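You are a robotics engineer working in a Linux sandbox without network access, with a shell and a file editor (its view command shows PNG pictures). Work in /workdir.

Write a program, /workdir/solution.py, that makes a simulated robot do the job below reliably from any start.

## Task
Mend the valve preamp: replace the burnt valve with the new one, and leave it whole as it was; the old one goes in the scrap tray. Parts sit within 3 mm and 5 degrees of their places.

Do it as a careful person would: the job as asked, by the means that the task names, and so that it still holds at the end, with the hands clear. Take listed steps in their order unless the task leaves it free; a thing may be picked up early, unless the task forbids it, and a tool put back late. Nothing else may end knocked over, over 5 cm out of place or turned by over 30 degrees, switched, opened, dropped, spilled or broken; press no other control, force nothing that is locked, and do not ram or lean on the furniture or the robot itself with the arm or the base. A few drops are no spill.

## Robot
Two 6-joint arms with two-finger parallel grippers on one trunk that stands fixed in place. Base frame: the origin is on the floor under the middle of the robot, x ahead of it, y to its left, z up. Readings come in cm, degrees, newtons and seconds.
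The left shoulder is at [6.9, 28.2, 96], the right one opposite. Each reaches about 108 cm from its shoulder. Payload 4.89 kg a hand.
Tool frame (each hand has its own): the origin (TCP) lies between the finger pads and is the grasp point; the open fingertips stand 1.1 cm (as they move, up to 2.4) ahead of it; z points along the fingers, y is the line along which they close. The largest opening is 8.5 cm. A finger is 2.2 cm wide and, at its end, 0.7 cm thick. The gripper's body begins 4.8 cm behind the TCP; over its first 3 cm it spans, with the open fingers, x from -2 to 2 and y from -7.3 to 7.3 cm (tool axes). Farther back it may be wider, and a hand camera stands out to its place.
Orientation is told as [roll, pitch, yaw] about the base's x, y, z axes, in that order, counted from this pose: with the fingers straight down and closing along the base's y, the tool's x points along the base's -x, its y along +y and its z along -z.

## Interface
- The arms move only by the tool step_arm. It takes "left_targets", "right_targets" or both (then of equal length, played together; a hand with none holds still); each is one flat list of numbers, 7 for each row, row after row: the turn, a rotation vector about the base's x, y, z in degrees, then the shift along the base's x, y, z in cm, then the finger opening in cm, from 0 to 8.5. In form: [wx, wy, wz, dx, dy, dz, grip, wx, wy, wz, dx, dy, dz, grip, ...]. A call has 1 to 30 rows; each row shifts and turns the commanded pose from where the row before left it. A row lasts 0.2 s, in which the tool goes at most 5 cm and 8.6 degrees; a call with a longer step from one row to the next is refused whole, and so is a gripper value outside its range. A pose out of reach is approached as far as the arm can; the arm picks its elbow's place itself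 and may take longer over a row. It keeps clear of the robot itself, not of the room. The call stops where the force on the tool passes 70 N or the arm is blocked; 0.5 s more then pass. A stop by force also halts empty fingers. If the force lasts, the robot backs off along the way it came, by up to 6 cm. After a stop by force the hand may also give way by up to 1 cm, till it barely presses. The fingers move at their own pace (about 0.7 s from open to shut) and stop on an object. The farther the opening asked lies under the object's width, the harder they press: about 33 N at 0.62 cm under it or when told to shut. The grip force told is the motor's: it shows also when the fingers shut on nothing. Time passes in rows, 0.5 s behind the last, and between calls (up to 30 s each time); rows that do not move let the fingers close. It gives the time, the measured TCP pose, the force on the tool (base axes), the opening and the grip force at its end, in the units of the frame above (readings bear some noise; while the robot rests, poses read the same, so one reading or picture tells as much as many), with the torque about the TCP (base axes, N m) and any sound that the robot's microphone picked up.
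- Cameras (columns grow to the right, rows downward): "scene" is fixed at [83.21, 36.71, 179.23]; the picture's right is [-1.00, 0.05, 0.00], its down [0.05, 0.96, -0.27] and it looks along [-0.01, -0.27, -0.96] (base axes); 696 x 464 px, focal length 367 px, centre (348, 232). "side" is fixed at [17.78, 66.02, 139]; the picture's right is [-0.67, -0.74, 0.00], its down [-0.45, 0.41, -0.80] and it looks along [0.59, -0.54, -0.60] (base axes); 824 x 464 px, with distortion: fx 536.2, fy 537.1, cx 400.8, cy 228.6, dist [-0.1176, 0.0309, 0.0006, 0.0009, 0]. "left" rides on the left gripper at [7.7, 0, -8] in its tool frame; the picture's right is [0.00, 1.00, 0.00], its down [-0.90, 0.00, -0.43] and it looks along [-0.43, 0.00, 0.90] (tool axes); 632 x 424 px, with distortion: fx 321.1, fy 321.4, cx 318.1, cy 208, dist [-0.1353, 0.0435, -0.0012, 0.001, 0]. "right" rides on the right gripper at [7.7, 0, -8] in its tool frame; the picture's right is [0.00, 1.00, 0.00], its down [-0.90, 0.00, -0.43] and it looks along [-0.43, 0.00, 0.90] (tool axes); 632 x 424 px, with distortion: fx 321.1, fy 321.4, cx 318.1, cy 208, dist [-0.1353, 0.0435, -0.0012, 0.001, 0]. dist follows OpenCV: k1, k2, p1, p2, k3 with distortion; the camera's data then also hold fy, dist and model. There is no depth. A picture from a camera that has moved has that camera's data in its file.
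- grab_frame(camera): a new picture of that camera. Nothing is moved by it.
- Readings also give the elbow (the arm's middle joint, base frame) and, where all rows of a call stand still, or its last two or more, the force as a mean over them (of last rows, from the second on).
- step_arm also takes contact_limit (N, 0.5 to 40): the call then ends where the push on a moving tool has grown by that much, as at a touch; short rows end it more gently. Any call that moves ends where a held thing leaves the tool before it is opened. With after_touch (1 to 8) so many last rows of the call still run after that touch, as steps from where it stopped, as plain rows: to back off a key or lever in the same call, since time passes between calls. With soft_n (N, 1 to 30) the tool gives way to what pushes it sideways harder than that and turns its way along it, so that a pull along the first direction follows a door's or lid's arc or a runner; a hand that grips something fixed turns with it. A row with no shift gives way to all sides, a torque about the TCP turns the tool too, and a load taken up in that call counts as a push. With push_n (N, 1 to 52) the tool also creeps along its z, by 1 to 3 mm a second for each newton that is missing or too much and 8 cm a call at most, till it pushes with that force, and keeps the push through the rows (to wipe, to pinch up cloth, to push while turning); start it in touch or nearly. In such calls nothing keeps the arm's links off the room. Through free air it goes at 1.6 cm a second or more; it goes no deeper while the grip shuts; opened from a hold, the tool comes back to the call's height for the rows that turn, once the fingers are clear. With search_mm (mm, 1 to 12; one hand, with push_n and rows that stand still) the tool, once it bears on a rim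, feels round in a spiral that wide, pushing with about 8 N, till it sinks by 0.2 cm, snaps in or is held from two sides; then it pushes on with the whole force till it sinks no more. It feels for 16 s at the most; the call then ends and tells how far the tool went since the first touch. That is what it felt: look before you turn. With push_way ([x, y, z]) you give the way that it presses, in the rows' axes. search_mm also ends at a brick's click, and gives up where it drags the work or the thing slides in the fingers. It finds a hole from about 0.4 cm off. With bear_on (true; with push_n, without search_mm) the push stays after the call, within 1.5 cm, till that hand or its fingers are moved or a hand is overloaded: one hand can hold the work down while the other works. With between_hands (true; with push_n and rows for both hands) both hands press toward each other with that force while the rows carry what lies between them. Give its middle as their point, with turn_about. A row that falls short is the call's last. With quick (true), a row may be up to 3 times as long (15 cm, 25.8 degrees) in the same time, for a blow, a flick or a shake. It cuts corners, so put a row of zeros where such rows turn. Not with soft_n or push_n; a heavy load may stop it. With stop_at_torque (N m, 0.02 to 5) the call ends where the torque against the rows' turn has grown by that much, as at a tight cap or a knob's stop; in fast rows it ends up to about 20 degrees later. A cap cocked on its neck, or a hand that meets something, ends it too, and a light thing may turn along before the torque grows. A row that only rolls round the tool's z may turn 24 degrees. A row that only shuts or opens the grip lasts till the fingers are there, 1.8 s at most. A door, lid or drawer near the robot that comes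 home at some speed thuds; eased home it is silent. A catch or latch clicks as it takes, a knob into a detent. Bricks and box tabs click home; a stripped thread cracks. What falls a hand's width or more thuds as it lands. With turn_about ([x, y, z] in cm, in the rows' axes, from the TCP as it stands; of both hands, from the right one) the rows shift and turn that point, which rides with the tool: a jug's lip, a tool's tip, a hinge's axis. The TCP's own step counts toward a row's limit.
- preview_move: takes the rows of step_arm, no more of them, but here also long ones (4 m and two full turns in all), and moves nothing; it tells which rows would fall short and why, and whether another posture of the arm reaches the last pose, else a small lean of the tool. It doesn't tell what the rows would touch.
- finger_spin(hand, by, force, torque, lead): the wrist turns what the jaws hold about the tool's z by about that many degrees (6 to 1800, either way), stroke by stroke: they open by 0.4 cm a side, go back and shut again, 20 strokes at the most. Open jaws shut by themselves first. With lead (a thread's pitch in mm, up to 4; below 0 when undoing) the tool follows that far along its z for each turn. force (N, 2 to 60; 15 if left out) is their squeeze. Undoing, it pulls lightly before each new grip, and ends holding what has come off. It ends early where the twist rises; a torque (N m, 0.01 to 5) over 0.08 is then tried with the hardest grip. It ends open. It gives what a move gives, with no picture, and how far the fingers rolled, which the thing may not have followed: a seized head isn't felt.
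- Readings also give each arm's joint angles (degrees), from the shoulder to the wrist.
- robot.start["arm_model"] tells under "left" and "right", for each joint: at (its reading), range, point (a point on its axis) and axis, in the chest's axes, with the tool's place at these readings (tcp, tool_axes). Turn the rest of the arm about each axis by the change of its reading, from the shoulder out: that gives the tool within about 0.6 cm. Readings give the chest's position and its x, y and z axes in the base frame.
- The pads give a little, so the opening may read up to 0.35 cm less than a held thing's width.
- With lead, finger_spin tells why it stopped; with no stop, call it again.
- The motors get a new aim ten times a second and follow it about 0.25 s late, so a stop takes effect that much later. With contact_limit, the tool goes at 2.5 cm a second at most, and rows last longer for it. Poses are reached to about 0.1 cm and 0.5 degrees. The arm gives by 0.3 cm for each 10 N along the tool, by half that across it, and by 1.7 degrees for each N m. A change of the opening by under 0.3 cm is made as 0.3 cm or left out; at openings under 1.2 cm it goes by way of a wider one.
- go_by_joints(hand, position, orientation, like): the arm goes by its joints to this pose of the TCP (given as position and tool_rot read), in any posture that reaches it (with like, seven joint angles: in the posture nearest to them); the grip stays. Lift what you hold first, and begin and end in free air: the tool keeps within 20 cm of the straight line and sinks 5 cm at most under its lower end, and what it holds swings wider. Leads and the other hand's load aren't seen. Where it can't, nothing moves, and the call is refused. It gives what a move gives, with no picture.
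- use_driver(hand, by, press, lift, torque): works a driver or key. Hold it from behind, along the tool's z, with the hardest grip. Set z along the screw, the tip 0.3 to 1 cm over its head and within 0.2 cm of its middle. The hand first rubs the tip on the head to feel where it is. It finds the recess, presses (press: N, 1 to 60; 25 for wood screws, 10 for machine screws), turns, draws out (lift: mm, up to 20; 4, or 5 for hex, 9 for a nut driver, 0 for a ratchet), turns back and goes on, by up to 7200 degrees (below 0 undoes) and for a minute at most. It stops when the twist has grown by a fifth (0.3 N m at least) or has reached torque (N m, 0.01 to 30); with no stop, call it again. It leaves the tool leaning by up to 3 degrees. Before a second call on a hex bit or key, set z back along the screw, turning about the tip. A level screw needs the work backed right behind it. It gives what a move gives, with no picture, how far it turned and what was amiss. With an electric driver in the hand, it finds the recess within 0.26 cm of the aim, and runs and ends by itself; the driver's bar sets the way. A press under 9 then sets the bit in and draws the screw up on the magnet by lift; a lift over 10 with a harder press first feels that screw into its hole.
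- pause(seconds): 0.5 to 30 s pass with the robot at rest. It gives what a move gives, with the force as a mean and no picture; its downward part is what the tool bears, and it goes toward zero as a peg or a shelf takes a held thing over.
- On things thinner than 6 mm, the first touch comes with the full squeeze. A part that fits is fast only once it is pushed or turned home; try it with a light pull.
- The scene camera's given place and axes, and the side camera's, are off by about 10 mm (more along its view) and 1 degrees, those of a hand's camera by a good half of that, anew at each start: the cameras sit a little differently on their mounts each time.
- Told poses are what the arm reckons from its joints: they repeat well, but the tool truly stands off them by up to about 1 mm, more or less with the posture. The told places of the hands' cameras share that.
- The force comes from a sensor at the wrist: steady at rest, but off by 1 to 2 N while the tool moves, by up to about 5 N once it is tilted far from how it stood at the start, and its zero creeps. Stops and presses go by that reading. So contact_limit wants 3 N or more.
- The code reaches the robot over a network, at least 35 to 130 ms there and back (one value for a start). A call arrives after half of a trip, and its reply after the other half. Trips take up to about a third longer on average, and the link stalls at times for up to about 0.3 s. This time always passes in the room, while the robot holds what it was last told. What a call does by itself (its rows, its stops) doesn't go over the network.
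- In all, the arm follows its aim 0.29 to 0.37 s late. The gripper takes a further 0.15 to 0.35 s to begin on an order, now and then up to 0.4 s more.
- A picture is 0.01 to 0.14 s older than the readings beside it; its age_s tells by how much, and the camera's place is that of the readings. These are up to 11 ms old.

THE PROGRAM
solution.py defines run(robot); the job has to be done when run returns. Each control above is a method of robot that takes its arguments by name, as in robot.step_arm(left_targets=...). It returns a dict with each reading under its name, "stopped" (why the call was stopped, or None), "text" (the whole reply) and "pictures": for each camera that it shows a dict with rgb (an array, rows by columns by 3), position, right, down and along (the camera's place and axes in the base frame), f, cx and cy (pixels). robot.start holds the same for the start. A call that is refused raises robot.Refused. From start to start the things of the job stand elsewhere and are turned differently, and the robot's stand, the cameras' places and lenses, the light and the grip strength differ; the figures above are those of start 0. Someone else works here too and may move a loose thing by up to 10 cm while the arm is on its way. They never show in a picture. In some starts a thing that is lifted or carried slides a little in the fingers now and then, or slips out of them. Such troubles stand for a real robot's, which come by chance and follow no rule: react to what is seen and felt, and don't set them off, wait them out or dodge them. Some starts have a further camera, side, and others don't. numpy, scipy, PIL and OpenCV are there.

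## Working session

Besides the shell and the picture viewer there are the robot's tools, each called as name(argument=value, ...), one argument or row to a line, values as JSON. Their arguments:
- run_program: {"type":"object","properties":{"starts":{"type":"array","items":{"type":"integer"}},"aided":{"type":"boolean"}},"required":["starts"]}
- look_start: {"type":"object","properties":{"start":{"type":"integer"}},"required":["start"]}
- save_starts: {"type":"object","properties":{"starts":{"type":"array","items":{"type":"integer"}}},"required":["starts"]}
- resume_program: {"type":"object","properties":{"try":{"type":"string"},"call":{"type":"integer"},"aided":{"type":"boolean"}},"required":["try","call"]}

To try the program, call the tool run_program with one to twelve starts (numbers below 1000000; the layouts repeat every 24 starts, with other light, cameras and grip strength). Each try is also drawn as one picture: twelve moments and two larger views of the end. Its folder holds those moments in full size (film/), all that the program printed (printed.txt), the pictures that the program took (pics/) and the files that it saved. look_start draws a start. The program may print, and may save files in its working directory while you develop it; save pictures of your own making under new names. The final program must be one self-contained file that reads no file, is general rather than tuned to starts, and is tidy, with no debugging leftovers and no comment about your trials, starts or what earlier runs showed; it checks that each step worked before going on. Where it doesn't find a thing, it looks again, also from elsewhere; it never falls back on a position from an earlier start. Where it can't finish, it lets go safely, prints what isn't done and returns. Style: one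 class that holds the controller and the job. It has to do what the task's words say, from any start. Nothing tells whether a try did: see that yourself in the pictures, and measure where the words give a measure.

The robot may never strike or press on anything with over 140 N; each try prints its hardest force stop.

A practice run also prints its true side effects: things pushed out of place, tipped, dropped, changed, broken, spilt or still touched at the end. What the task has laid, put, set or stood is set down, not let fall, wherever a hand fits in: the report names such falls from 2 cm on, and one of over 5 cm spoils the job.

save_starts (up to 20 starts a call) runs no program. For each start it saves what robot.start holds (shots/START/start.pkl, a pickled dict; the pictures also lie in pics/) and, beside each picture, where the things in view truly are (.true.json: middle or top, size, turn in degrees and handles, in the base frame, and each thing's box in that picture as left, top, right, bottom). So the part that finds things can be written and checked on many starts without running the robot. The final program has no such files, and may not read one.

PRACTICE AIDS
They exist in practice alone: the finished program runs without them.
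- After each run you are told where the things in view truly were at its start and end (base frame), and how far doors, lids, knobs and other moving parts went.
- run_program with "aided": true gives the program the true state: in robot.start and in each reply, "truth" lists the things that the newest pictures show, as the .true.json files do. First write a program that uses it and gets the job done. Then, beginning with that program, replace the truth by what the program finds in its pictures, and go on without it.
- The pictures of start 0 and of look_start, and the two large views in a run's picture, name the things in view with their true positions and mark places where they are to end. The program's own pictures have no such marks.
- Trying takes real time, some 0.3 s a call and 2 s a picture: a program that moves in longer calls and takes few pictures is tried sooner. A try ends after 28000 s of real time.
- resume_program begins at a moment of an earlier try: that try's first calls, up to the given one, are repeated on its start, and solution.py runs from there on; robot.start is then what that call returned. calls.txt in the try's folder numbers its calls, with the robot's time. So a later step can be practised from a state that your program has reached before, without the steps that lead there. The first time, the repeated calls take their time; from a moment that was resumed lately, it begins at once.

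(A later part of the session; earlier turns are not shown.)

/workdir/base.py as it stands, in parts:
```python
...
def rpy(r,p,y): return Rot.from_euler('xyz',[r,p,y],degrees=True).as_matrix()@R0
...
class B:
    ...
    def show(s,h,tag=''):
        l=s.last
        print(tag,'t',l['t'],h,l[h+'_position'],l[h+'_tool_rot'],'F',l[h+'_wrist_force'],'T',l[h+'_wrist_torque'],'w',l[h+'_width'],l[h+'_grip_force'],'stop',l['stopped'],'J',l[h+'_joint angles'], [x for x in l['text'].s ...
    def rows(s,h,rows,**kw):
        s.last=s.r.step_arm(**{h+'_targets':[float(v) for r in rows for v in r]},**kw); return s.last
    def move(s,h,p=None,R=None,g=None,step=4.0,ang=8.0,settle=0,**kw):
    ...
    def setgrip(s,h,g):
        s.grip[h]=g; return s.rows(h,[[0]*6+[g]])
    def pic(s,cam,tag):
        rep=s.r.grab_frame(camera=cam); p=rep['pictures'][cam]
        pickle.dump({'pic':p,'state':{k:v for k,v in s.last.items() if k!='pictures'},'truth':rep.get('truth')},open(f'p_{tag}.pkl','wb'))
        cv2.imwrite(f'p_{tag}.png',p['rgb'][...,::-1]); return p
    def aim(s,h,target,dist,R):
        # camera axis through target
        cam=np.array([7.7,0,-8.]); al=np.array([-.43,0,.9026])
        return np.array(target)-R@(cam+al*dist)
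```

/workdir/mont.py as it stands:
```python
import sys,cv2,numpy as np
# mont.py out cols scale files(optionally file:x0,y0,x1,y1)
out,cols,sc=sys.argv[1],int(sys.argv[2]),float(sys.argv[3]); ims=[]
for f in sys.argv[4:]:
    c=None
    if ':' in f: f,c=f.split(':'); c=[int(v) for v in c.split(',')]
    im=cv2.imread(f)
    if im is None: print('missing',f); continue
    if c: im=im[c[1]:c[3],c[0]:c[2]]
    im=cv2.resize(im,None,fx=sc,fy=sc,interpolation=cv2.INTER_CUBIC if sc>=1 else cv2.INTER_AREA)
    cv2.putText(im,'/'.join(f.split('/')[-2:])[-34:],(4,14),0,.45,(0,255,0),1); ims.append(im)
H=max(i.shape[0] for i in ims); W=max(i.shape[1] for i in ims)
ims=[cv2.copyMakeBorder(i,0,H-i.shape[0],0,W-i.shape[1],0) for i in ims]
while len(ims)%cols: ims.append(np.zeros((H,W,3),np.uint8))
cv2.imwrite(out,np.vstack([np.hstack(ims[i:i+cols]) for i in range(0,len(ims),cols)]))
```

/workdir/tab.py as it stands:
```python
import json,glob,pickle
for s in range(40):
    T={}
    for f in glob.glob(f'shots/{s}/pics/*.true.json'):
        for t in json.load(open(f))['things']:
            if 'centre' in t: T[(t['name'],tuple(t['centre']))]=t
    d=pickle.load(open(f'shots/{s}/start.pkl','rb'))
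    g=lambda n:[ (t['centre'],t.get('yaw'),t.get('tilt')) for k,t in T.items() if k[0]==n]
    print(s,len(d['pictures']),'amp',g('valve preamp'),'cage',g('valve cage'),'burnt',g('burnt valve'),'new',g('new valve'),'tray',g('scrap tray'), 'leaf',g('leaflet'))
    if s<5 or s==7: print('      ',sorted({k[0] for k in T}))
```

View /workdir/v/a.png

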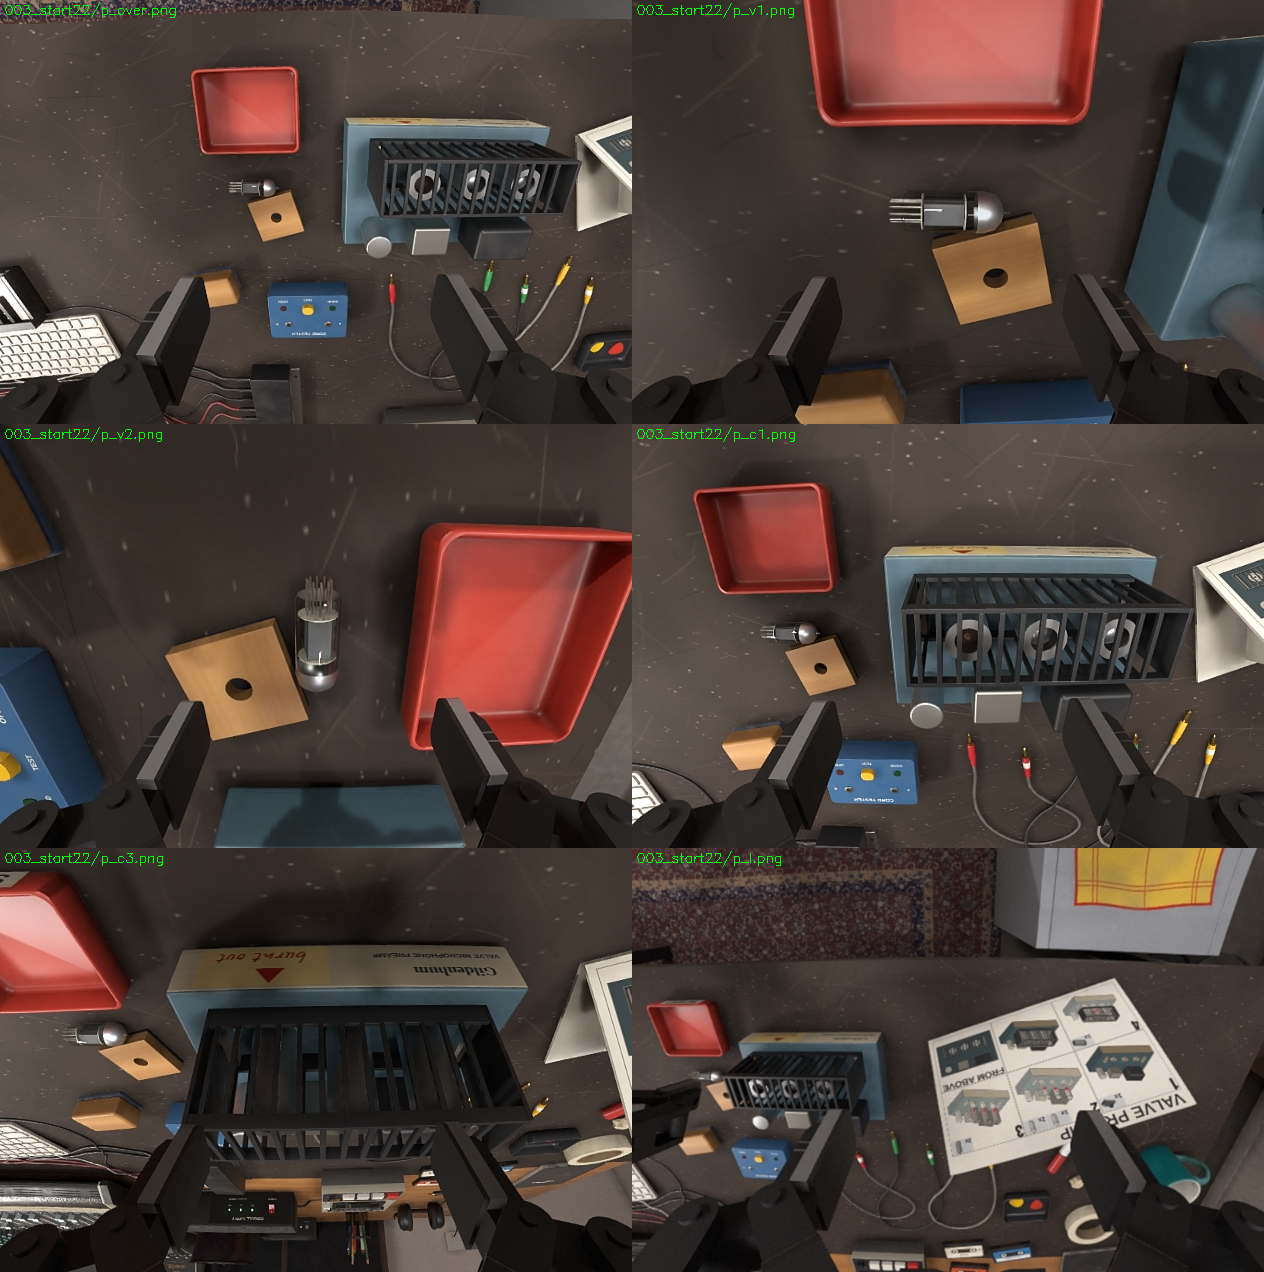

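View /workdir/v/b.png

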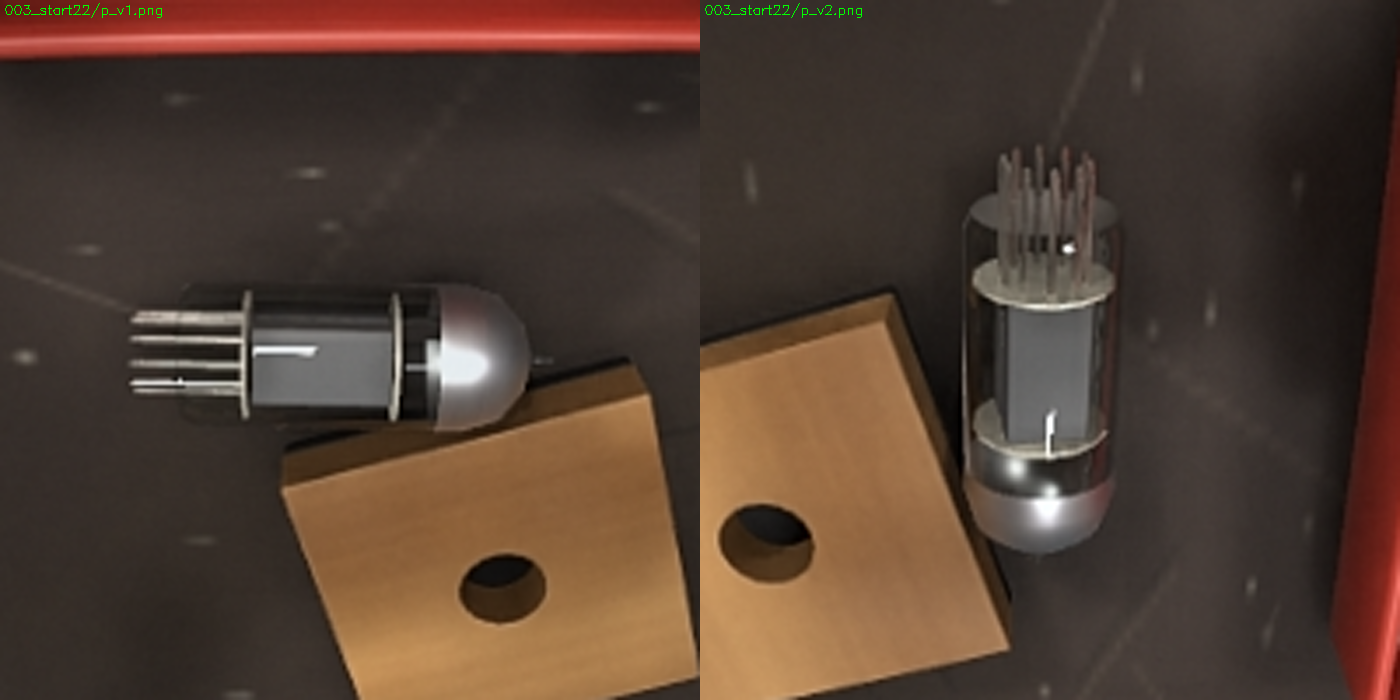

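```bash
cd /workdir && cat > e2.py <<'E'
def lift(b,h,n,dz):
    for i in range(n):
        b.rows(h,[[0,0,0,0,0,dz,b.grip[h]]]); l=b.last
        print('   ',l[h+'_position'],l[h+'_wrist_force'],l[h+'_wrist_torque'],l[h+'_width'],l['stopped'],[x for x in l['text'].split('\n') if not x.startswith(('left','right','chest','t:','truth'))])
def run(robot):
    b=B(robot); h='left'
    R=rpy(0,0,-90)
    b.move(h,[78,14,98],R); b.show(h)
    b.move(h,[82,14,88],R); b.show(h); b.pic(h,'a')
    b.move(h,[82,14,82],R,contact_limit=8); b.show(h)
    b.setgrip(h,4.6); b.show(h); b.pic(h,'b')
    lift(b,h,8,.2)
    b.move(h,[82,14,91.5],R); b.show(h); b.pic(h,'c')
    b.move(h,[72,14,91.5],R); b.show(h)
    b.move(h,[72,14,79],R); b.show(h)
    b.move(h,[72,14,76.5],R,contact_limit=4); b.show(h)
    b.setgrip(h,8.5); b.move(h,[72,14,92],R); b.show(h)
    R=rpy(0,0,0)
    b.move(h,[84,11,90],R); b.pic(h,'d')
    b.move(h,[82,9.2,87],R,g=4.0); b.pic(h,'e')
    b.move(h,[82,9.2,82],R,contact_limit=8); b.show(h)
    b.setgrip(h,2.2); b.show(h); b.pic(h,'f')
    lift(b,h,10,.2)
    b.move(h,[82,9.2,90],R); b.show(h); b.pic(h,'g')
    print(b.last['truth'])
E
cat base.py e2.py > solution.py
```

```text
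(no output)
```

run_program(
  starts=[22],
  aided=true,
)

```text
start 22: the program ran to its end; ended at 46 s after 40 calls; force stops 0; side effects: valve shield2 is still touched; picture: runs/004_start22/film.png
truly, at the start (base frame, cm): clear valve middle [82.0, 18.8, 79.0], turned -90.0 degrees; clear valve middle [82.0, 14.0, 79.0], turned -90.0 degrees; new valve middle [86.1, -7.7, 72.0], turned 178.0 degrees; valve shield middle [82.0, 18.8, 79.1], turned -90.0 degrees; valve shield middle [82.0, 14.0, 79.1], turned -90.0 degrees; valve shield middle [82.0, 9.2, 79.1], turned -90.0 degrees; valve cage middle [82.0, 14.0, 79.7], turned -90.0 degrees; burnt valve middle [82.0, 9.2, 79.0], turned -90.0 degrees; scrap tray top [77.0, -7.5, 71.4], turned -90.0 degrees; leaflet middle [81.3, 48.6, 80.4], turned -70.0 degrees
truly, at the end (base frame, cm): clear valve middle [82.0, 18.8, 79.0], turned -90.0 degrees; clear valve middle [82.0, 14.0, 79.0], turned -90.0 degrees; new valve middle [86.1, -7.7, 72.0], turned 178.0 degrees; valve shield middle [82.0, 18.8, 79.1], turned -90.0 degrees; valve shield middle [82.0, 14.0, 79.1], turned -90.0 degrees; valve shield middle [82.0, 9.1, 87.1], turned -90.0 degrees; valve cage middle [72.0, 14.0, 74.9], turned -90.0 degrees; burnt valve middle [82.0, 9.2, 79.0], turned -90.0 degrees; scrap tray top [77.0, -7.5, 71.4], turned -90.0 degrees; valve preamp middle [85.0, 14.0, 75.9], turned -90.0 degrees; valve holder middle [90.0, -5.2, 71.7], turned -74.0 degrees; scrap tray middle [77.0, -7.5, 72.3], turned -90.0 degrees; plain spare plug middle [102.9, 10.8, 71.4], turned -82.0 degrees; test button middle [103.2, -1.5, 74.6], slid to -0.0 (shut 0.0, open 0.2); cord tester middle [105.0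, -1.5, 72.6], turned -90.0 degrees; plain spare plug middle [101.2, 25.1, 71.4], turned -87.0 degrees
truly, parts that move: test button slides from 0 (shut) to 2 (open) mm: -0 at the start, -0 to -0 on the way, -0 at the end
 83.81] [0.5, 0.1, -0.3] [0.0, 0.05, -0.02] 2.89 None []
    [82.02, 9.19, 83.98] [0.4, 0.1, -0.3] [0.0, 0.02, -0.03] 2.89 None []
 t 46.0 left [82.02, 9.22, 90.03] [0.0, 0.0, 0.1] F [0.4, -0.2, -0.8] T [0.04, 0.02, -0.01] w 2.89 19.5 stop None J [14.0, 51.7, 0.0, 50.3, 102.0, 90.0, 14.2] ["left joints allow a turn about the tool's z of: [190.0, -160.0]"]
[{'name': 'clear valve', 'centre': [82.0, 18.8, 79.0], 'size': [2.1, 2.1, 6.0], 'yaw': -90.0, 'tilt': 0, 'foot_top_z': [76.0, 82.0]}, {'name': 'clear valve', 'centre': [82.0, 14.0, 79.0], 'size': [2.1, 2.1, 6.0], 'yaw': -90.0, 'tilt': 0, 'foot_top_z': [76.0, 82.0]}, {'name': 'new valve', 'centre': [86.1, -7.7, 72.0], 'size': [2.1, 2.1, 6.0], 'yaw': 178.0, 'tilt': 90, 'foot_top_z': [70.8, 73.2]}, {'name': 'valve shield', 'centre': [82.0, 18.8, 79.1], 'size': [2.9, 2.9, 6.6], 'yaw': -90.0, 'tilt': 0, 'foot_top_z': [75.8, 82.4]}, {'name': 'valve shield', 'centre': [82.0, 14.0, 79.1], 'size': [2.9, 2.9, 6.6], 'yaw': -90.0, 'tilt': 0, 'foot_top_z': [75.8, 82.4]}, {'name': 'valve shield', 'centre': [82.0, 9.1, 87.1], 'size': [2.9, 2.9, 6.6], 'yaw': -90.0, 'tilt': 0, 'foot_top_z': [83.8, 90.4]}, {'name': 'valve cage', 'centre': [72.0, 14.0, 74.9], 'size': [17.4, 5.2, 7.8], 'yaw': -90.0, 'tilt': 0, 'foot_top_z': [71.0, 78.8]}, {'name': 'burnt valve', 'centre': [82.0, 9.2, 79.0], 'size': [2.1, 2.1, 6.0], 'yaw': -90.0, 'tilt': 0, 'foot_top_z': [76.0, 82.0]}, {'name': 'scrap tray', 'top': [77.0, -7.5, 71.4], 'size': [10.0, 8.0], 'yaw': -90.0}, {'name': 'valve preamp', 'centre': [85.0, 14.0, 75.9], 'size': [22.0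, 14.0, 9.8], 'yaw': -90.0, 'tilt': 0, 'foot_top_z': [71.0, 80.8]}, {'name': 'valve holder', 'centre': [90.0, -5.2, 71.7], 'size': [5.6, 5.6, 1.4], 'yaw': -74.0, 'tilt': 0, 'foot_top_z': [71.0, 72.4]}, {'name': 'scrap tray', 'centre': [77.0, -7.5, 72.3], 'size': [11.0, 9.0, 2.6], 'yaw': -90.0, 'tilt': 0, 'foot_top_z': [71.0, 73.6]}, {'name': 'plain spare plug', 'centre': [102.9, 10.8, 71.4], 'size': [0.9, 0.9, 3.9], 'yaw': -82.0, 'tilt': 90, 'foot_top_z': [71.0, 71.9]}, {'name': 'test button', 'centre': [103.2, -1.5, 74.6], 'handles': [[103.2, -1.5, 74.8]], 'moves': 'slides', 'axis': [0.0, 0.0, -1.0], 'now': -0.0, 'shut_open': [0.0, 0.2]}, {'name': 'cord tester', 'centre': [105.0, -1.5, 72.6], 'size': [11.0, 8.0, 3.2], 'yaw': -90.0, 'tilt': 0, 'foot_top_z': [71.0, 74.2]}, {'name': 'plain spare plug', 'centre': [101.2, 25.1, 71.4], 'size': [0.9, 0.9, 3.9], 'yaw': -87.0, 'tilt': 90, 'foot_top_z': [71.0, 71.9]}]
```

```bash
cd /workdir && r=runs/004_start22; sed 's/\["left joints.*//' $r/printed.txt | cut -c1-220 | head -40; tail -3 $r/calls.txt; python3 mont.py v/a.png 2 1 $r/p_{a,b,d,e,f,g}.png
```

```text
 t 3.1 left [77.92, 13.92, 98.04] [-0.3, 0.0, -90.2] F [-0.2, 0.2, 0.2] T [-0.01, -0.03, 0.01] w 8.51 0.1 stop None J [11.3, 40.3, 0.0, 58.7, 98.7, 89.9, -78.8] 
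 t 4.4 left [82.06, 14.05, 88.01] [0.2, 0.1, -90.1] F [-0.1, -0.3, 0.2] T [0.05, -0.04, 0.01] w 8.51 0.0 stop None J [10.7, 49.6, 0.0, 57.3, 107.1, 90.1, -79.4] 
 t 7.6 left [81.99, 14.03, 81.89] [0.3, 0.1, -90.0] F [0.2, 0.1, 0.7] T [0.02, 0.04, 0.02] w 8.51 0.0 stop None J [10.7, 52.7, 0.0, 60.8, 113.8, 90.1, -79.3] 
 t 9.8 left [82.02, 14.02, 81.92] [-0.2, -0.1, -89.5] F [-1.0, 0.4, 1.3] T [-0.01, -0.18, 0.05] w 5.22 19.1 stop None J [10.6, 52.9, 0.0, 60.3, 113.1, 89.9, -78.9] 
    [82.01, 14.02, 81.92] [1.8, -0.1, -5.1] [-0.04, 0.04, 0.0] 5.22 None []
    [82.02, 14.02, 82.26] [0.3, 0.1, -1.9] [0.01, 0.03, 0.01] 5.22 None ['heard: pop']
    [82.01, 14.03, 82.46] [0.1, 0.3, -1.7] [-0.01, 0.02, 0.01] 5.22 None []
    [82.02, 14.03, 82.63] [0.1, 0.4, -1.8] [-0.03, 0.01, -0.01] 5.22 None []
    [82.03, 14.01, 82.91] [0.1, 0.2, -1.6] [-0.02, -0.01, -0.01] 5.22 None []
    [82.01, 14.04, 83.06] [0.2, 0.3, -1.9] [-0.03, 0.01, -0.02] 5.22 None []
    [82.02, 14.03, 83.31] [0.1, 0.1, -2.2] [0.0, -0.01, -0.03] 5.22 None []
    [82.04, 14.03, 83.45] [-0.1, 0.0, -2.1] [0.02, -0.02, -0.02] 5.22 None []
 t 18.3 left [81.93, 14.01, 91.56] [0.2, 0.1, -90.0] F [0.0, 0.3, -1.7] T [-0.02, 0.0, 0.0] w 5.22 19.6 stop None J [10.8, 47.9, 0.0, 55.0, 103.1, 90.1, -79.3] 
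 t 19.7 left [72.04, 14.0, 91.49] [0.1, -0.2, -90.0] F [0.3, -0.1, -1.7] T [0.04, 0.04, 0.01] w 5.22 19.2 stop None J [12.2, 34.8, 0.0, 78.0, 112.9, 89.8, -77.9] 
 t 21.2 left [72.01, 13.96, 78.97] [0.1, -0.2, -90.0] F [0.3, -0.2, -1.0] T [0.04, 0.03, 0.02] w 5.22 19.4 stop None J [12.2, 43.4, 0.0, 83.8, 127.3, 89.8, -77.8] 
 t 23.1 left [71.94, 14.05, 77.07] [-0.1, 0.1, -90.1] F [0.8, -0.7, 0.3] T [0.14, 0.03, -0.02] w 5.22 19.7 stop stopped in row 1 (left hand): the force on the tool changed by as much as was asked; the commanded pose now 
 t 26.1 left [72.01, 13.97, 91.96] [-0.1, 0.1, -90.0] F [0.1, 0.3, -0.2] T [-0.01, 0.0, 0.0] w 8.51 0.0 stop None J [12.3, 34.7, 0.0, 77.4, 112.0, 90.1, -77.8] 
 t 33.8 left [82.04, 9.19, 81.97] [-0.2, 0.0, 0.1] F [0.6, 0.0, 0.5] T [0.02, 0.07, 0.02] w 4.0 0.0 stop None J [14.0, 55.5, 0.0, 55.2, 110.8, 89.8, 14.1] 
 t 35.9 left [82.05, 9.28, 82.0] [0.0, -0.1, 0.1] F [1.6, 3.1, 0.3] T [0.07, 0.07, -0.01] w 2.89 19.9 stop None J [14.0, 55.5, 0.0, 55.3, 110.8, 90.0, 14.1] 
    [82.05, 9.28, 82.0] [2.7, 2.9, -3.1] [0.08, -0.02, -0.01] 2.89 None []
    [82.01, 9.17, 82.47] [0.8, 2.0, 0.6] [0.11, -0.04, -0.01] 2.89 None ['heard: pop']
    [82.01, 9.19, 82.53] [0.3, 1.2, -0.2] [-0.1, 0.01, -0.01] 2.89 None []
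    [82.04, 9.2, 82.78] [0.3, 0.5, -0.3] [0.01, 0.0, -0.02] 2.89 None []
    [82.04, 9.21, 82.99] [0.0, 0.3, -0.4] [-0.02, -0.02, -0.01] 2.89 None []
    [82.03, 9.19, 83.2] [0.1, 0.1, -0.3] [0.0, -0.02, -0.01] 2.89 None []
    [82.02, 9.21, 83.39] [0.2, -0.2, -0.3] [0.04, 0.01, -0.02] 2.89 None []
    [82.02, 9.2, 83.61] [0.0, 0.1, -0.5] [0.0, -0.02, -0.01] 2.89 None []
    [82.02, 9.19, 83.81] [0.5, 0.1, -0.3] [0.0, 0.05, -0.02] 2.89 None []
    [82.02, 9.19, 83.98] [0.4, 0.1, -0.3] [0.0, 0.02, -0.03] 2.89 None []
 t 46.0 left [82.02, 9.22, 90.03] [0.0, 0.0, 0.1] F [0.4, -0.2, -0.8] T [0.04, 0.02, -0.01] w 2.89 19.5 stop None J [14.0, 51.7, 0.0, 50.3, 102.0, 90.0, 14.2] 
[{'name': 'clear valve', 'centre': [82.0, 18.8, 79.0], 'size': [2.1, 2.1, 6.0], 'yaw': -90.0, 'tilt': 0, 'foot_top_z': [76.0, 82.0]}, {'name': 'clear valve', 'centre': [82.0, 14.0, 79.0], 'size': [2.1, 2.1, 6.0], 'yaw': 
38 44.9 s step_arm
39 46.0 s step_arm
40 46.1 s grab_frame
```

View /workdir/v/a.png

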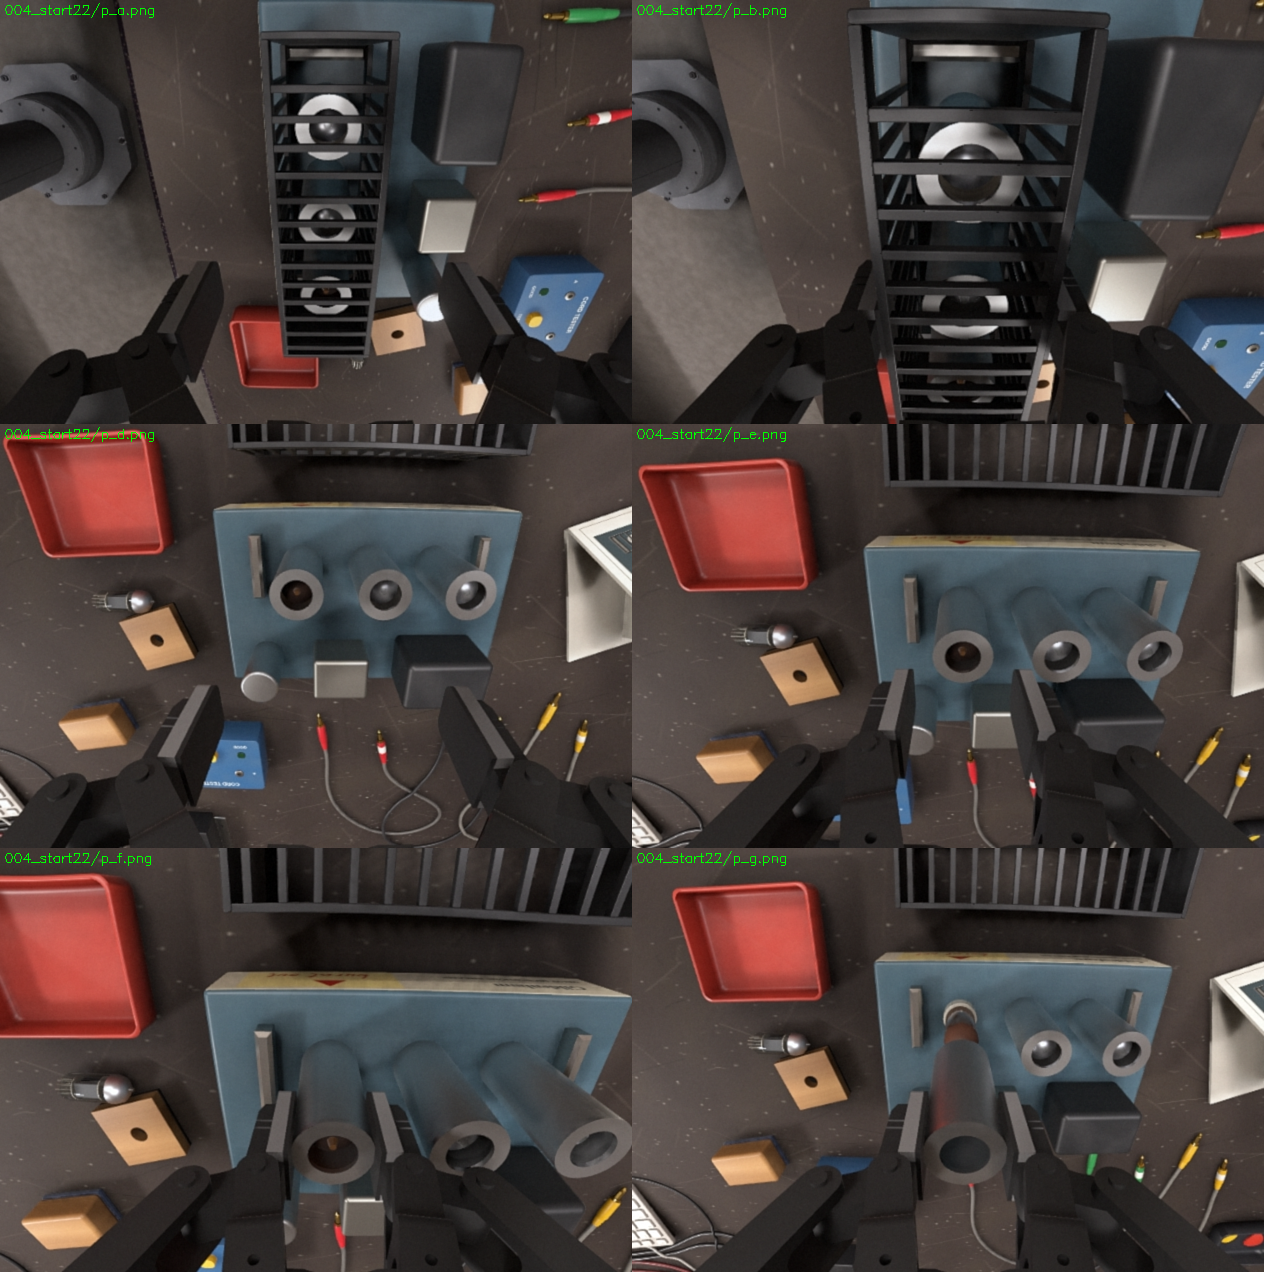

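```bash
cd /workdir && sed -i "s/if not x.startswith(('left_','right_','chest','t:','truth'))/if not x.startswith(('left_','right_','chest','t:','truth','left joints','right joints'))/" base.py && cat > e3.py <<'E'
def lift(b,h,n,dz):
    for i in range(n):
        b.rows(h,[[0,0,0,0,0,dz,b.grip[h]]]); l=b.last
        print('   ',l[h+'_position'],l[h+'_wrist_force'],l[h+'_wrist_torque'],l[h+'_width'],l['stopped'],[x for x in l['text'].split('\n') if not x.startswith(('left','right','chest','t:','truth'))])
def run(robot):
    b=B(robot); h='left'; b.grip[h]=2.2
    R=rpy(0,0,0)
    b.move(h,[82,-1,90],R); b.move(h,[83,-0.5,79],R); b.move(h,[83,-0.5,76.5],R,contact_limit=3); b.show(h)
    b.setgrip(h,4.5); b.move(h,[83,-0.5,88],R); b.show(h)
    b.move(h,[82,9.2,86],R,g=8.5); b.pic(h,'a')
    R2=rpy(0,-30,0)
    b.move(h,b.aim(h,[82,9.2,78.5],17,R2),R2); b.show(h); b.pic(h,'b')
    b.move(h,[82,9.2,86],R,g=3.6)
    b.move(h,[82,9.2,81.2],R,contact_limit=8); b.show(h)
    b.setgrip(h,1.4); b.show(h); b.pic(h,'c')
    lift(b,h,12,.1)
    b.move(h,[82,9.2,88],R); b.show(h); b.pic(h,'d')
    b.move(h,[77,-7.5,88],R); b.show(h); b.pic(h,'e')
    b.move(h,[77,-7.5,78],R); b.move(h,[77,-7.5,75.5],R,contact_limit=3); b.show(h)
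    b.setgrip(h,4.5); b.move(h,[77,-7.5,88],R); b.show(h); b.pic(h,'f')
    b.move(h,[88,9.2,88],R,g=8.5); b.show(h)
    b.move(h,[88,9.2,85],R,g=8.5); b.show(h); b.pic(h,'g')
    b.move(h,[88,9.2,90],R,g=8.5); b.show(h)
    R=rpy(0,0,90)
    b.move(h,[82,9.2,90],R,g=8.5); b.show(h)
    b.move(h,[82,11.2,85],R,g=8.5); b.show(h); b.pic(h,'h')
    b.move(h,[82,9.2,90],R,g=8.5); b.show(h)
E
cat base.py e3.py > solution.py
```

```text
(no output)
```

resume_program(
  try="004_start22",
  call=39,
  aided=true,
)

```text
start 22: the program ran to its end; ended at 92 s after 42 calls; force stops 0; side effects: none; picture: runs/005_start22/film.png
truly, at the start (base frame, cm): clear valve middle [82.0, 18.8, 79.0], turned -90.0 degrees; clear valve middle [82.0, 14.0, 79.0], turned -90.0 degrees; new valve middle [86.1, -7.7, 72.0], turned 178.0 degrees; valve shield middle [82.0, 18.8, 79.1], turned -90.0 degrees; valve shield middle [82.0, 14.0, 79.1], turned -90.0 degrees; valve shield middle [82.0, 9.2, 79.1], turned -90.0 degrees; valve cage middle [82.0, 14.0, 79.7], turned -90.0 degrees; burnt valve middle [82.0, 9.2, 79.0], turned -90.0 degrees; scrap tray top [77.0, -7.5, 71.4], turned -90.0 degrees; leaflet middle [81.3, 48.6, 80.4], turned -70.0 degrees
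truly, at the end (base frame, cm): clear valve middle [82.0, 18.8, 79.0], turned -90.0 degrees; clear valve middle [82.0, 14.0, 79.0], turned -90.0 degrees; new valve middle [86.1, -7.7, 72.0], turned 178.0 degrees; valve shield middle [82.0, 18.8, 79.1], turned -90.0 degrees; valve shield middle [82.0, 14.0, 79.1], turned -90.0 degrees; valve shield middle [83.0, -0.6, 74.3], turned -90.0 degrees; valve cage middle [72.0, 14.0, 74.9], turned -90.0 degrees; burnt valve middle [76.9, -7.6, 74.4], turned -90.0 degrees; scrap tray top [77.0, -7.5, 71.4], turned -90.0 degrees; valve preamp middle [85.0, 14.0, 75.9], turned -90.0 degrees; valve holder middle [90.0, -5.2, 71.7], turned -74.0 degrees; scrap tray middle [77.0, -7.5, 72.3], turned -90.0 degrees; plain spare plug middle [102.9, 10.8, 71.4], turned -82.0 degrees; test button middle [103.2, -1.5, 74.6], slid to -0.0 (shut 0.0, open 0.2); cord tester middle [105.0, -1.5, 72.6], turned -90.0 degrees; plain spare plug middle [101.2, 25.1, 71.4], turned -87.0 degrees
truly, parts that move: test button slides from 0 (shut) to 2 (open) mm: -0 at the start, -0 to -0 on the way, -0 at the end
0.9, 0.8] [0.02, 0.03, -0.01] 2.07 None ['heard: pop']
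    [82.07, 9.18, 81.76] [0.2, 0.0, -0.1] [0.02, 0.03, -0.02] 2.07 None []
    [82.07, 9.16, 81.89] [0.4, -0.2, 0.1] [0.04, 0.03, -0.02] 2.07 None []
    [82.09, 9.18, 81.98] [0.0, 0.3, 0.0] [-0.03, -0.02, -0.02] 2.07 None []
    [82.08, 9.17, 82.08] [0.1, 0.0, -0.3] [0.01, 0.01, -0.01] 2.07 None []
    [82.08, 9.18, 82.18] [0.0, 0.2, -0.4] [-0.02, 0.0, -0.03] 2.07 None []
    [82.11, 9.19, 82.27] [0.1, 0.7, -0.4] [-0.08, 0.02, -0.02] 2.07 None []
    [82.08, 9.19, 82.39] [0.4, 0.0, -0.2] [0.03, 0.06, -0.02] 2.07 None []
 t 75.0 left [81.92, 9.12, 87.92] [0.0, 0.0, 0.1] F [0.1, 0.2, -0.2] T [-0.01, 0.01, -0.02] w 2.07 19.1 stop None J [14.1, 52.4, 0.0, 52.1, 104.5, 89.9, 14.2] []
 t 76.8 left [77.02, -7.37, 88.05] [0.0, 0.0, 0.1] F [0.4, 0.3, 0.1] T [0.0, 0.05, 0.01] w 2.07 19.2 stop None J [25.9, 59.5, 0.0, 38.4, 97.9, 90.0, 26.0] []
 t 80.0 left [76.98, -7.51, 76.56] [0.0, -0.1, 0.1] F [0.4, -0.2, 1.8] T [0.05, 0.03, 0.03] w 2.07 18.9 stop stopped in row 1 (left hand): the force on the tool changed by as much as was asked; the commanded pose now lies on the row's line, as far along as the tool got J [26.0, 65.1, 0.0, 44.5, 109.7, 90.0, 26.1] ["stopped in row 1 (left hand): the force on the tool changed by as much as was asked; the commanded pose now lies on the row's line, as far along as the tool got"]
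 t 82.8 left [77.07, -7.53, 87.99] [0.0, 0.0, 0.1] F [0.4, -0.4, -0.5] T [0.07, 0.05, 0.0] w 4.48 0.0 stop None J [26.0, 59.8, 0.0, 37.9, 97.7, 90.0, 26.1] []
 t 84.6 left [87.97, 9.22, 88.06] [-0.2, 0.0, -0.4] F [0.2, 0.1, 0.4] T [0.0, 0.01, 0.02] w 8.47 0.1 stop None J [13.0, 63.8, 0.0, 29.8, 93.7, 89.8, 12.6] []
 t 85.5 left [88.01, 9.18, 85.02] [-0.1, 0.0, 0.1] F [0.3, 0.2, 0.7] T [-0.01, 0.03, 0.02] w 8.47 0.0 stop None J [13.1, 64.7, 0.0, 32.6, 97.3, 89.9, 13.2] []
 t 86.7 left [88.02, 9.19, 89.91] [-0.1, -0.1, 0.1] F [0.1, -0.1, -0.1] T [0.04, 0.0, 0.0] w 8.47 0.2 stop None J [13.1, 63.6, 0.0, 27.5, 91.2, 89.9, 13.2] []
 t 89.8 left [81.98, 9.2, 90.09] [0.1, 0.0, 89.8] F [0.7, 0.4, 0.3] T [-0.03, 0.08, 0.01] w 8.47 0.0 stop None J [14.0, 51.7, 0.0, 50.2, 101.8, 89.9, 103.8] []
 t 90.9 left [82.05, 11.16, 84.96] [0.2, 0.1, 90.2] F [0.4, -0.5, 0.6] T [0.09, 0.04, 0.0] w 8.47 0.0 stop None J [12.6, 52.9, 0.0, 55.7, 108.4, 89.9, 102.8] []
 t 92.1 left [82.05, 9.26, 89.98] [0.1, 0.0, 90.2] F [0.4, 0.6, 0.3] T [-0.07, 0.05, -0.01] w 8.47 0.1 stop None J [14.0, 51.7, 0.0, 50.2, 101.8, 90.0, 104.2] []
```

```bash
cd /workdir && r=runs/005_start22; cut -c1-150 $r/printed.txt | head -12; tail -2 $r/calls.txt; python3 mont.py v/a.png 2 1 $r/p_{a,b,c,d,g,h}.png
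```

```text
 t 50.5 left [83.03, -0.54, 77.19] [0.0, -0.1, 0.1] F [0.1, 0.0, 1.3] T [0.02, 0.01, 0.03] w 2.89 19.2 stop stopped in row 1 (left hand): the force on
 t 53.2 left [82.98, -0.46, 87.95] [0.0, -0.1, 0.1] F [-0.1, 0.2, 0.2] T [0.01, -0.04, -0.01] w 4.51 0.0 stop None J [20.1, 62.7, 0.0, 32.1, 94.9, 90.
 t 56.2 left [78.71, 9.23, 85.01] [0.2, -29.9, 0.0] F [1.8, 2.1, 1.5] T [-0.23, 0.35, -0.13] w 8.51 0.0 stop None J [17.3, 43.5, 0.0, 87.4, 159.6, 98.
 t 61.0 left [82.01, 9.17, 81.13] [0.3, 0.2, 0.1] F [0.0, 0.3, 0.7] T [-0.03, -0.01, 0.0] w 3.63 0.1 stop None J [14.1, 56.2, 0.0, 55.1, 111.1, 90.2, 
 t 63.0 left [82.03, 9.24, 81.17] [0.4, 0.2, 0.1] F [-1.5, 3.1, 0.6] T [0.03, 0.02, 0.01] w 2.07 19.6 stop None J [14.1, 56.2, 0.0, 55.1, 111.0, 90.4,
    [82.03, 9.24, 81.17] [-0.9, 3.3, 0.5] [-0.01, 0.03, 0.0] 2.07 None []
    [82.03, 9.24, 81.17] [-0.6, 3.3, -1.2] [-0.04, -0.01, 0.0] 2.07 None []
    [82.03, 9.24, 81.17] [-0.1, 2.8, -3.7] [-0.01, -0.01, -0.02] 2.07 None []
    [82.03, 9.24, 81.17] [0.6, 2.7, -5.0] [-0.02, 0.0, -0.04] 2.07 None []
    [82.06, 9.14, 81.7] [0.0, 0.9, 0.8] [0.02, 0.03, -0.01] 2.07 None ['heard: pop']
    [82.07, 9.18, 81.76] [0.2, 0.0, -0.1] [0.02, 0.03, -0.02] 2.07 None []
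    [82.07, 9.16, 81.89] [0.4, -0.2, 0.1] [0.04, 0.03, -0.02] 2.07 None []
80 91.0 s grab_frame
81 92.1 s step_arm
```

View /workdir/v/a.png

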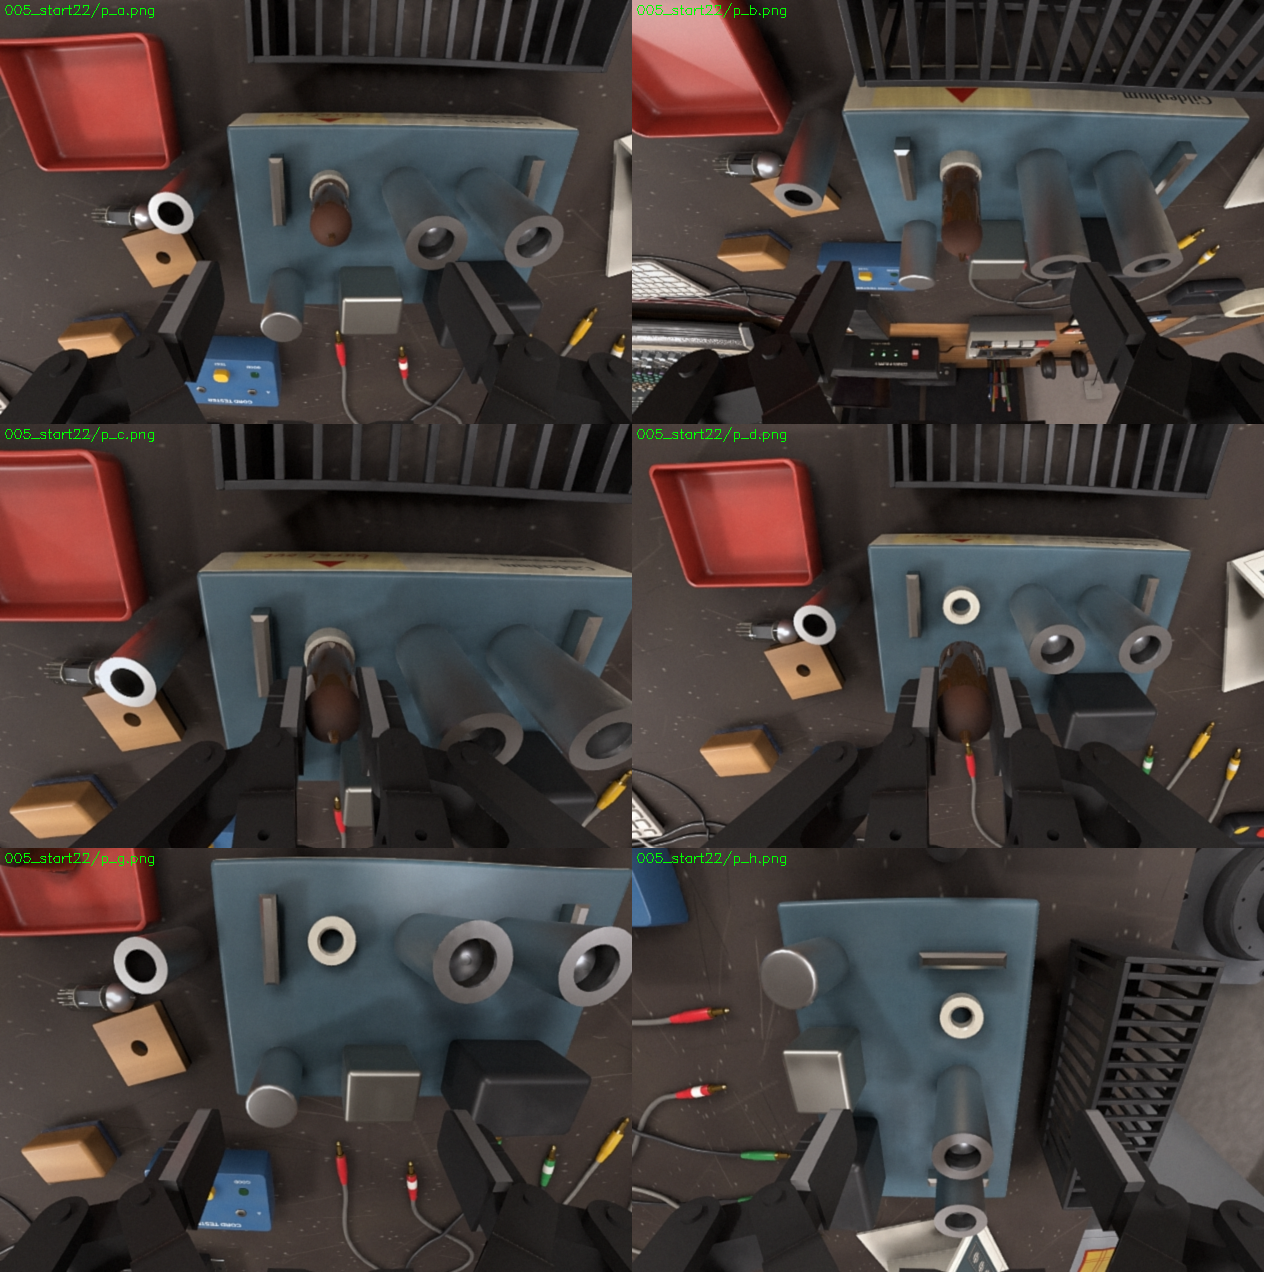

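```bash
cd /workdir
python3 - <<'E'
import pickle,cv2,numpy as np,json,glob
def rect(p,z,x0,x1,y0,y1,s):
    X,Y=np.meshgrid(np.arange(x0,x1,s),np.arange(y0,y1,s),indexing='ij')
    P=np.stack([X,Y,np.full_like(X,z)],-1)-p['position']
    a,b,c=P@p['right'],P@p['down'],P@p['along']
    return cv2.remap(p['rgb'],(p['cx']+p['f']*a/c).astype('f4'),(p['cy']+p['f']*b/c).astype('f4'),cv2.INTER_LINEAR)
ims=[]
for s in range(40):
    d=pickle.load(open(f'shots/{s}/start.pkl','rb'))
    T=[t for f in glob.glob(f'shots/{s}/pics/*.true.json') for t in json.load(open(f))['things'] if t['name']=='valve cage'][0]
    x,y,_=T['centre']
    im=rect(d['pictures']['scene'],75.8,x-16,x+24,y-22,y+18,.25).astype(float)
    r,g,b=im[...,0],im[...,1],im[...,2]
    t=np.log((g+8)/(r+8)); u=np.log((b+8)/(g+8))
    m=(t>0.05)
    print(s,np.median(im[m],0),np.round(np.percentile(t[m],[25,50,75]),2),np.round(np.percentile(u[m],[25,50,75]),2),'desk',np.median(im.reshape(-1,3),0),np.round([np.median(t),np.median(u)],2))
    ims.append(im.astype('u1')[...,::-1])
cv2.imwrite('v/a.png',np.vstack([np.hstack(ims[i:i+8]) for i in range(0,40,8)]))
E
```

```text
0 [81. 92. 88.] [0.06 0.08 0.11] [-0.02 -0.01  0.  ] desk [73. 60. 51.] [-0.18 -0.14]
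1 [70. 78. 80.] [0.07 0.09 0.12] [0.   0.01 0.03] desk [65. 54. 47.] [-0.17 -0.11]
2 [80. 97. 92.] [0.08 0.11 0.21] [-0.06 -0.04  0.09] desk [78. 62. 50.] [-0.21 -0.2 ]
3 [ 91.  108.5 114. ] [0.07 0.11 0.2 ] [-0.01  0.08  0.18] desk [73. 58. 49.] [-0.21 -0.14]
4 [70. 82. 83.] [0.09 0.11 0.14] [0.01 0.02 0.04] desk [68. 59. 52.] [-0.17 -0.11]
5 [73. 90. 90.] [0.11 0.15 0.29] [-0.01  0.01  0.19] desk [71. 61. 53.] [-0.14 -0.13]
6 [68. 87. 86.] [0.1  0.14 0.29] [-0.01  0.01  0.18] desk [68. 57. 49.] [-0.16 -0.14]
7 [79. 95. 93.] [0.1  0.13 0.24] [-0.03 -0.02  0.16] desk [73. 60. 50.] [-0.18 -0.17]
8 [79. 99. 98.] [0.07 0.11 0.26] [-0.02 -0.01  0.18] desk [72. 58. 48.] [-0.19 -0.15]
9 [ 75. 103. 109.] [0.12 0.16 0.32] [0.02 0.04 0.21] desk [74. 65. 58.] [-0.12 -0.1 ]
10 [73. 86. 83.] [0.09 0.12 0.23] [-0.04 -0.02  0.14] desk [65. 53. 43.] [-0.18 -0.18]
11 [ 85.  97. 102.] [0.1  0.13 0.23] [0.03 0.05 0.18] desk [77. 63. 56.] [-0.18 -0.1 ]
12 [ 81. 106. 106.] [0.11 0.16 0.32] [0.01 0.03 0.21] desk [80. 70. 61.] [-0.13 -0.11]
13 [70. 95. 98.] [0.09 0.13 0.28] [-0.03 -0.01  0.17] desk [72. 60. 50.] [-0.18 -0.16]
14 [69. 93. 92.] [0.1  0.15 0.3 ] [-0.01  0.01  0.19] desk [68. 57. 48.] [-0.17 -0.14]
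15 [66. 87. 89.] [0.09 0.12 0.28] [-0.02 -0.01  0.16] desk [64. 55. 46.] [-0.15 -0.14]
16 [ 79. 101. 101.] [0.11 0.15 0.3 ] [-0.02  0.    0.18] desk [81. 69. 59.] [-0.16 -0.14]
17 [65. 78. 80.] [0.12 0.18 0.27] [0.   0.03 0.12] desk [66. 59. 52.] [-0.11 -0.11]
18 [68. 79. 79.] [0.07 0.09 0.12] [-0.03 -0.01  0.01] desk [65. 52. 44.] [-0.19 -0.15]
19 [ 92. 121. 122.] [0.08 0.11 0.27] [-0.03 -0.02  0.18] desk [90. 71. 59.] [-0.22 -0.18]
20 [ 96. 107. 104.] [0.09 0.12 0.19] [-0.03 -0.02  0.13] desk [82. 67. 56.] [-0.18 -0.17]
21 [ 94. 104. 101.] [0.07 0.09 0.12] [-0.03 -0.02 -0.01] desk [86. 70. 59.] [-0.18 -0.15]
22 [78. 95. 99.] [0.1  0.14 0.28] [0.03 0.05 0.21] desk [75. 63. 56.] [-0.17 -0.1 ]
23 [104. 123. 124.] [0.09 0.12 0.16] [0.   0.02 0.04] desk [94. 78. 68.] [-0.16 -0.11]
24 [84. 94. 91.] [0.09 0.12 0.23] [-0.04 -0.02  0.15] desk [77. 63. 52.] [-0.18 -0.17]
25 [70. 85. 86.] [0.1  0.14 0.3 ] [0.   0.02 0.21] desk [65. 53. 45.] [-0.18 -0.14]
26 [104. 129. 126.] [0.07 0.12 0.27] [-0.04 -0.02  0.15] desk [86. 72. 61.] [-0.15 -0.15]
27 [103. 134. 154.] [0.08 0.21 0.27] [-0.03  0.13  0.17] desk [91. 76. 64.] [-0.16 -0.15]
28 [75. 91. 91.] [0.08 0.11 0.24] [-0.01  0.    0.16] desk [71. 57. 49.] [-0.19 -0.14]
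29 [ 85. 102.  96.] [0.08 0.12 0.26] [-0.06 -0.04  0.13] desk [81. 65. 52.] [-0.2 -0.2]
30 [75. 94. 93.] [0.08 0.1  0.23] [-0.02  0.    0.16] desk [72. 58. 49.] [-0.2  -0.15]
31 [ 79.   99.  116.5] [0.09 0.13 0.25] [0.   0.01 0.18] desk [75. 62. 53.] [-0.19 -0.14]
32 [70. 91. 90.] [0.09 0.13 0.29] [-0.03 -0.01  0.18] desk [69. 55. 46.] [-0.2  -0.17]
33 [ 81. 105. 116.] [0.08 0.11 0.25] [-0.01  0.01  0.19] desk [73. 62. 54.] [-0.14 -0.11]
34 [65. 76. 80.] [0.08 0.11 0.15] [0.03 0.05 0.07] desk [64. 52. 46.] [-0.2 -0.1]
35 [ 93. 121. 124.] [0.08 0.11 0.27] [-0.03 -0.02  0.18] desk [87. 72. 60.] [-0.17 -0.15]
36 [69. 88. 85.] [0.1  0.15 0.29] [-0.04 -0.01  0.17] desk [69. 59. 49.] [-0.15 -0.15]
37 [ 92. 114. 115.] [0.08 0.11 0.25] [0.   0.02 0.19] desk [88. 71. 61.] [-0.2  -0.13]
38 [ 91. 113. 137.] [0.14 0.19 0.21] [0.11 0.17 0.19] desk [78. 63. 55.] [-0.19 -0.12]
39 [75. 93. 95.] [0.11 0.15 0.24] [0.   0.02 0.16] desk [69. 57. 49.] [-0.18 -0.13]
```

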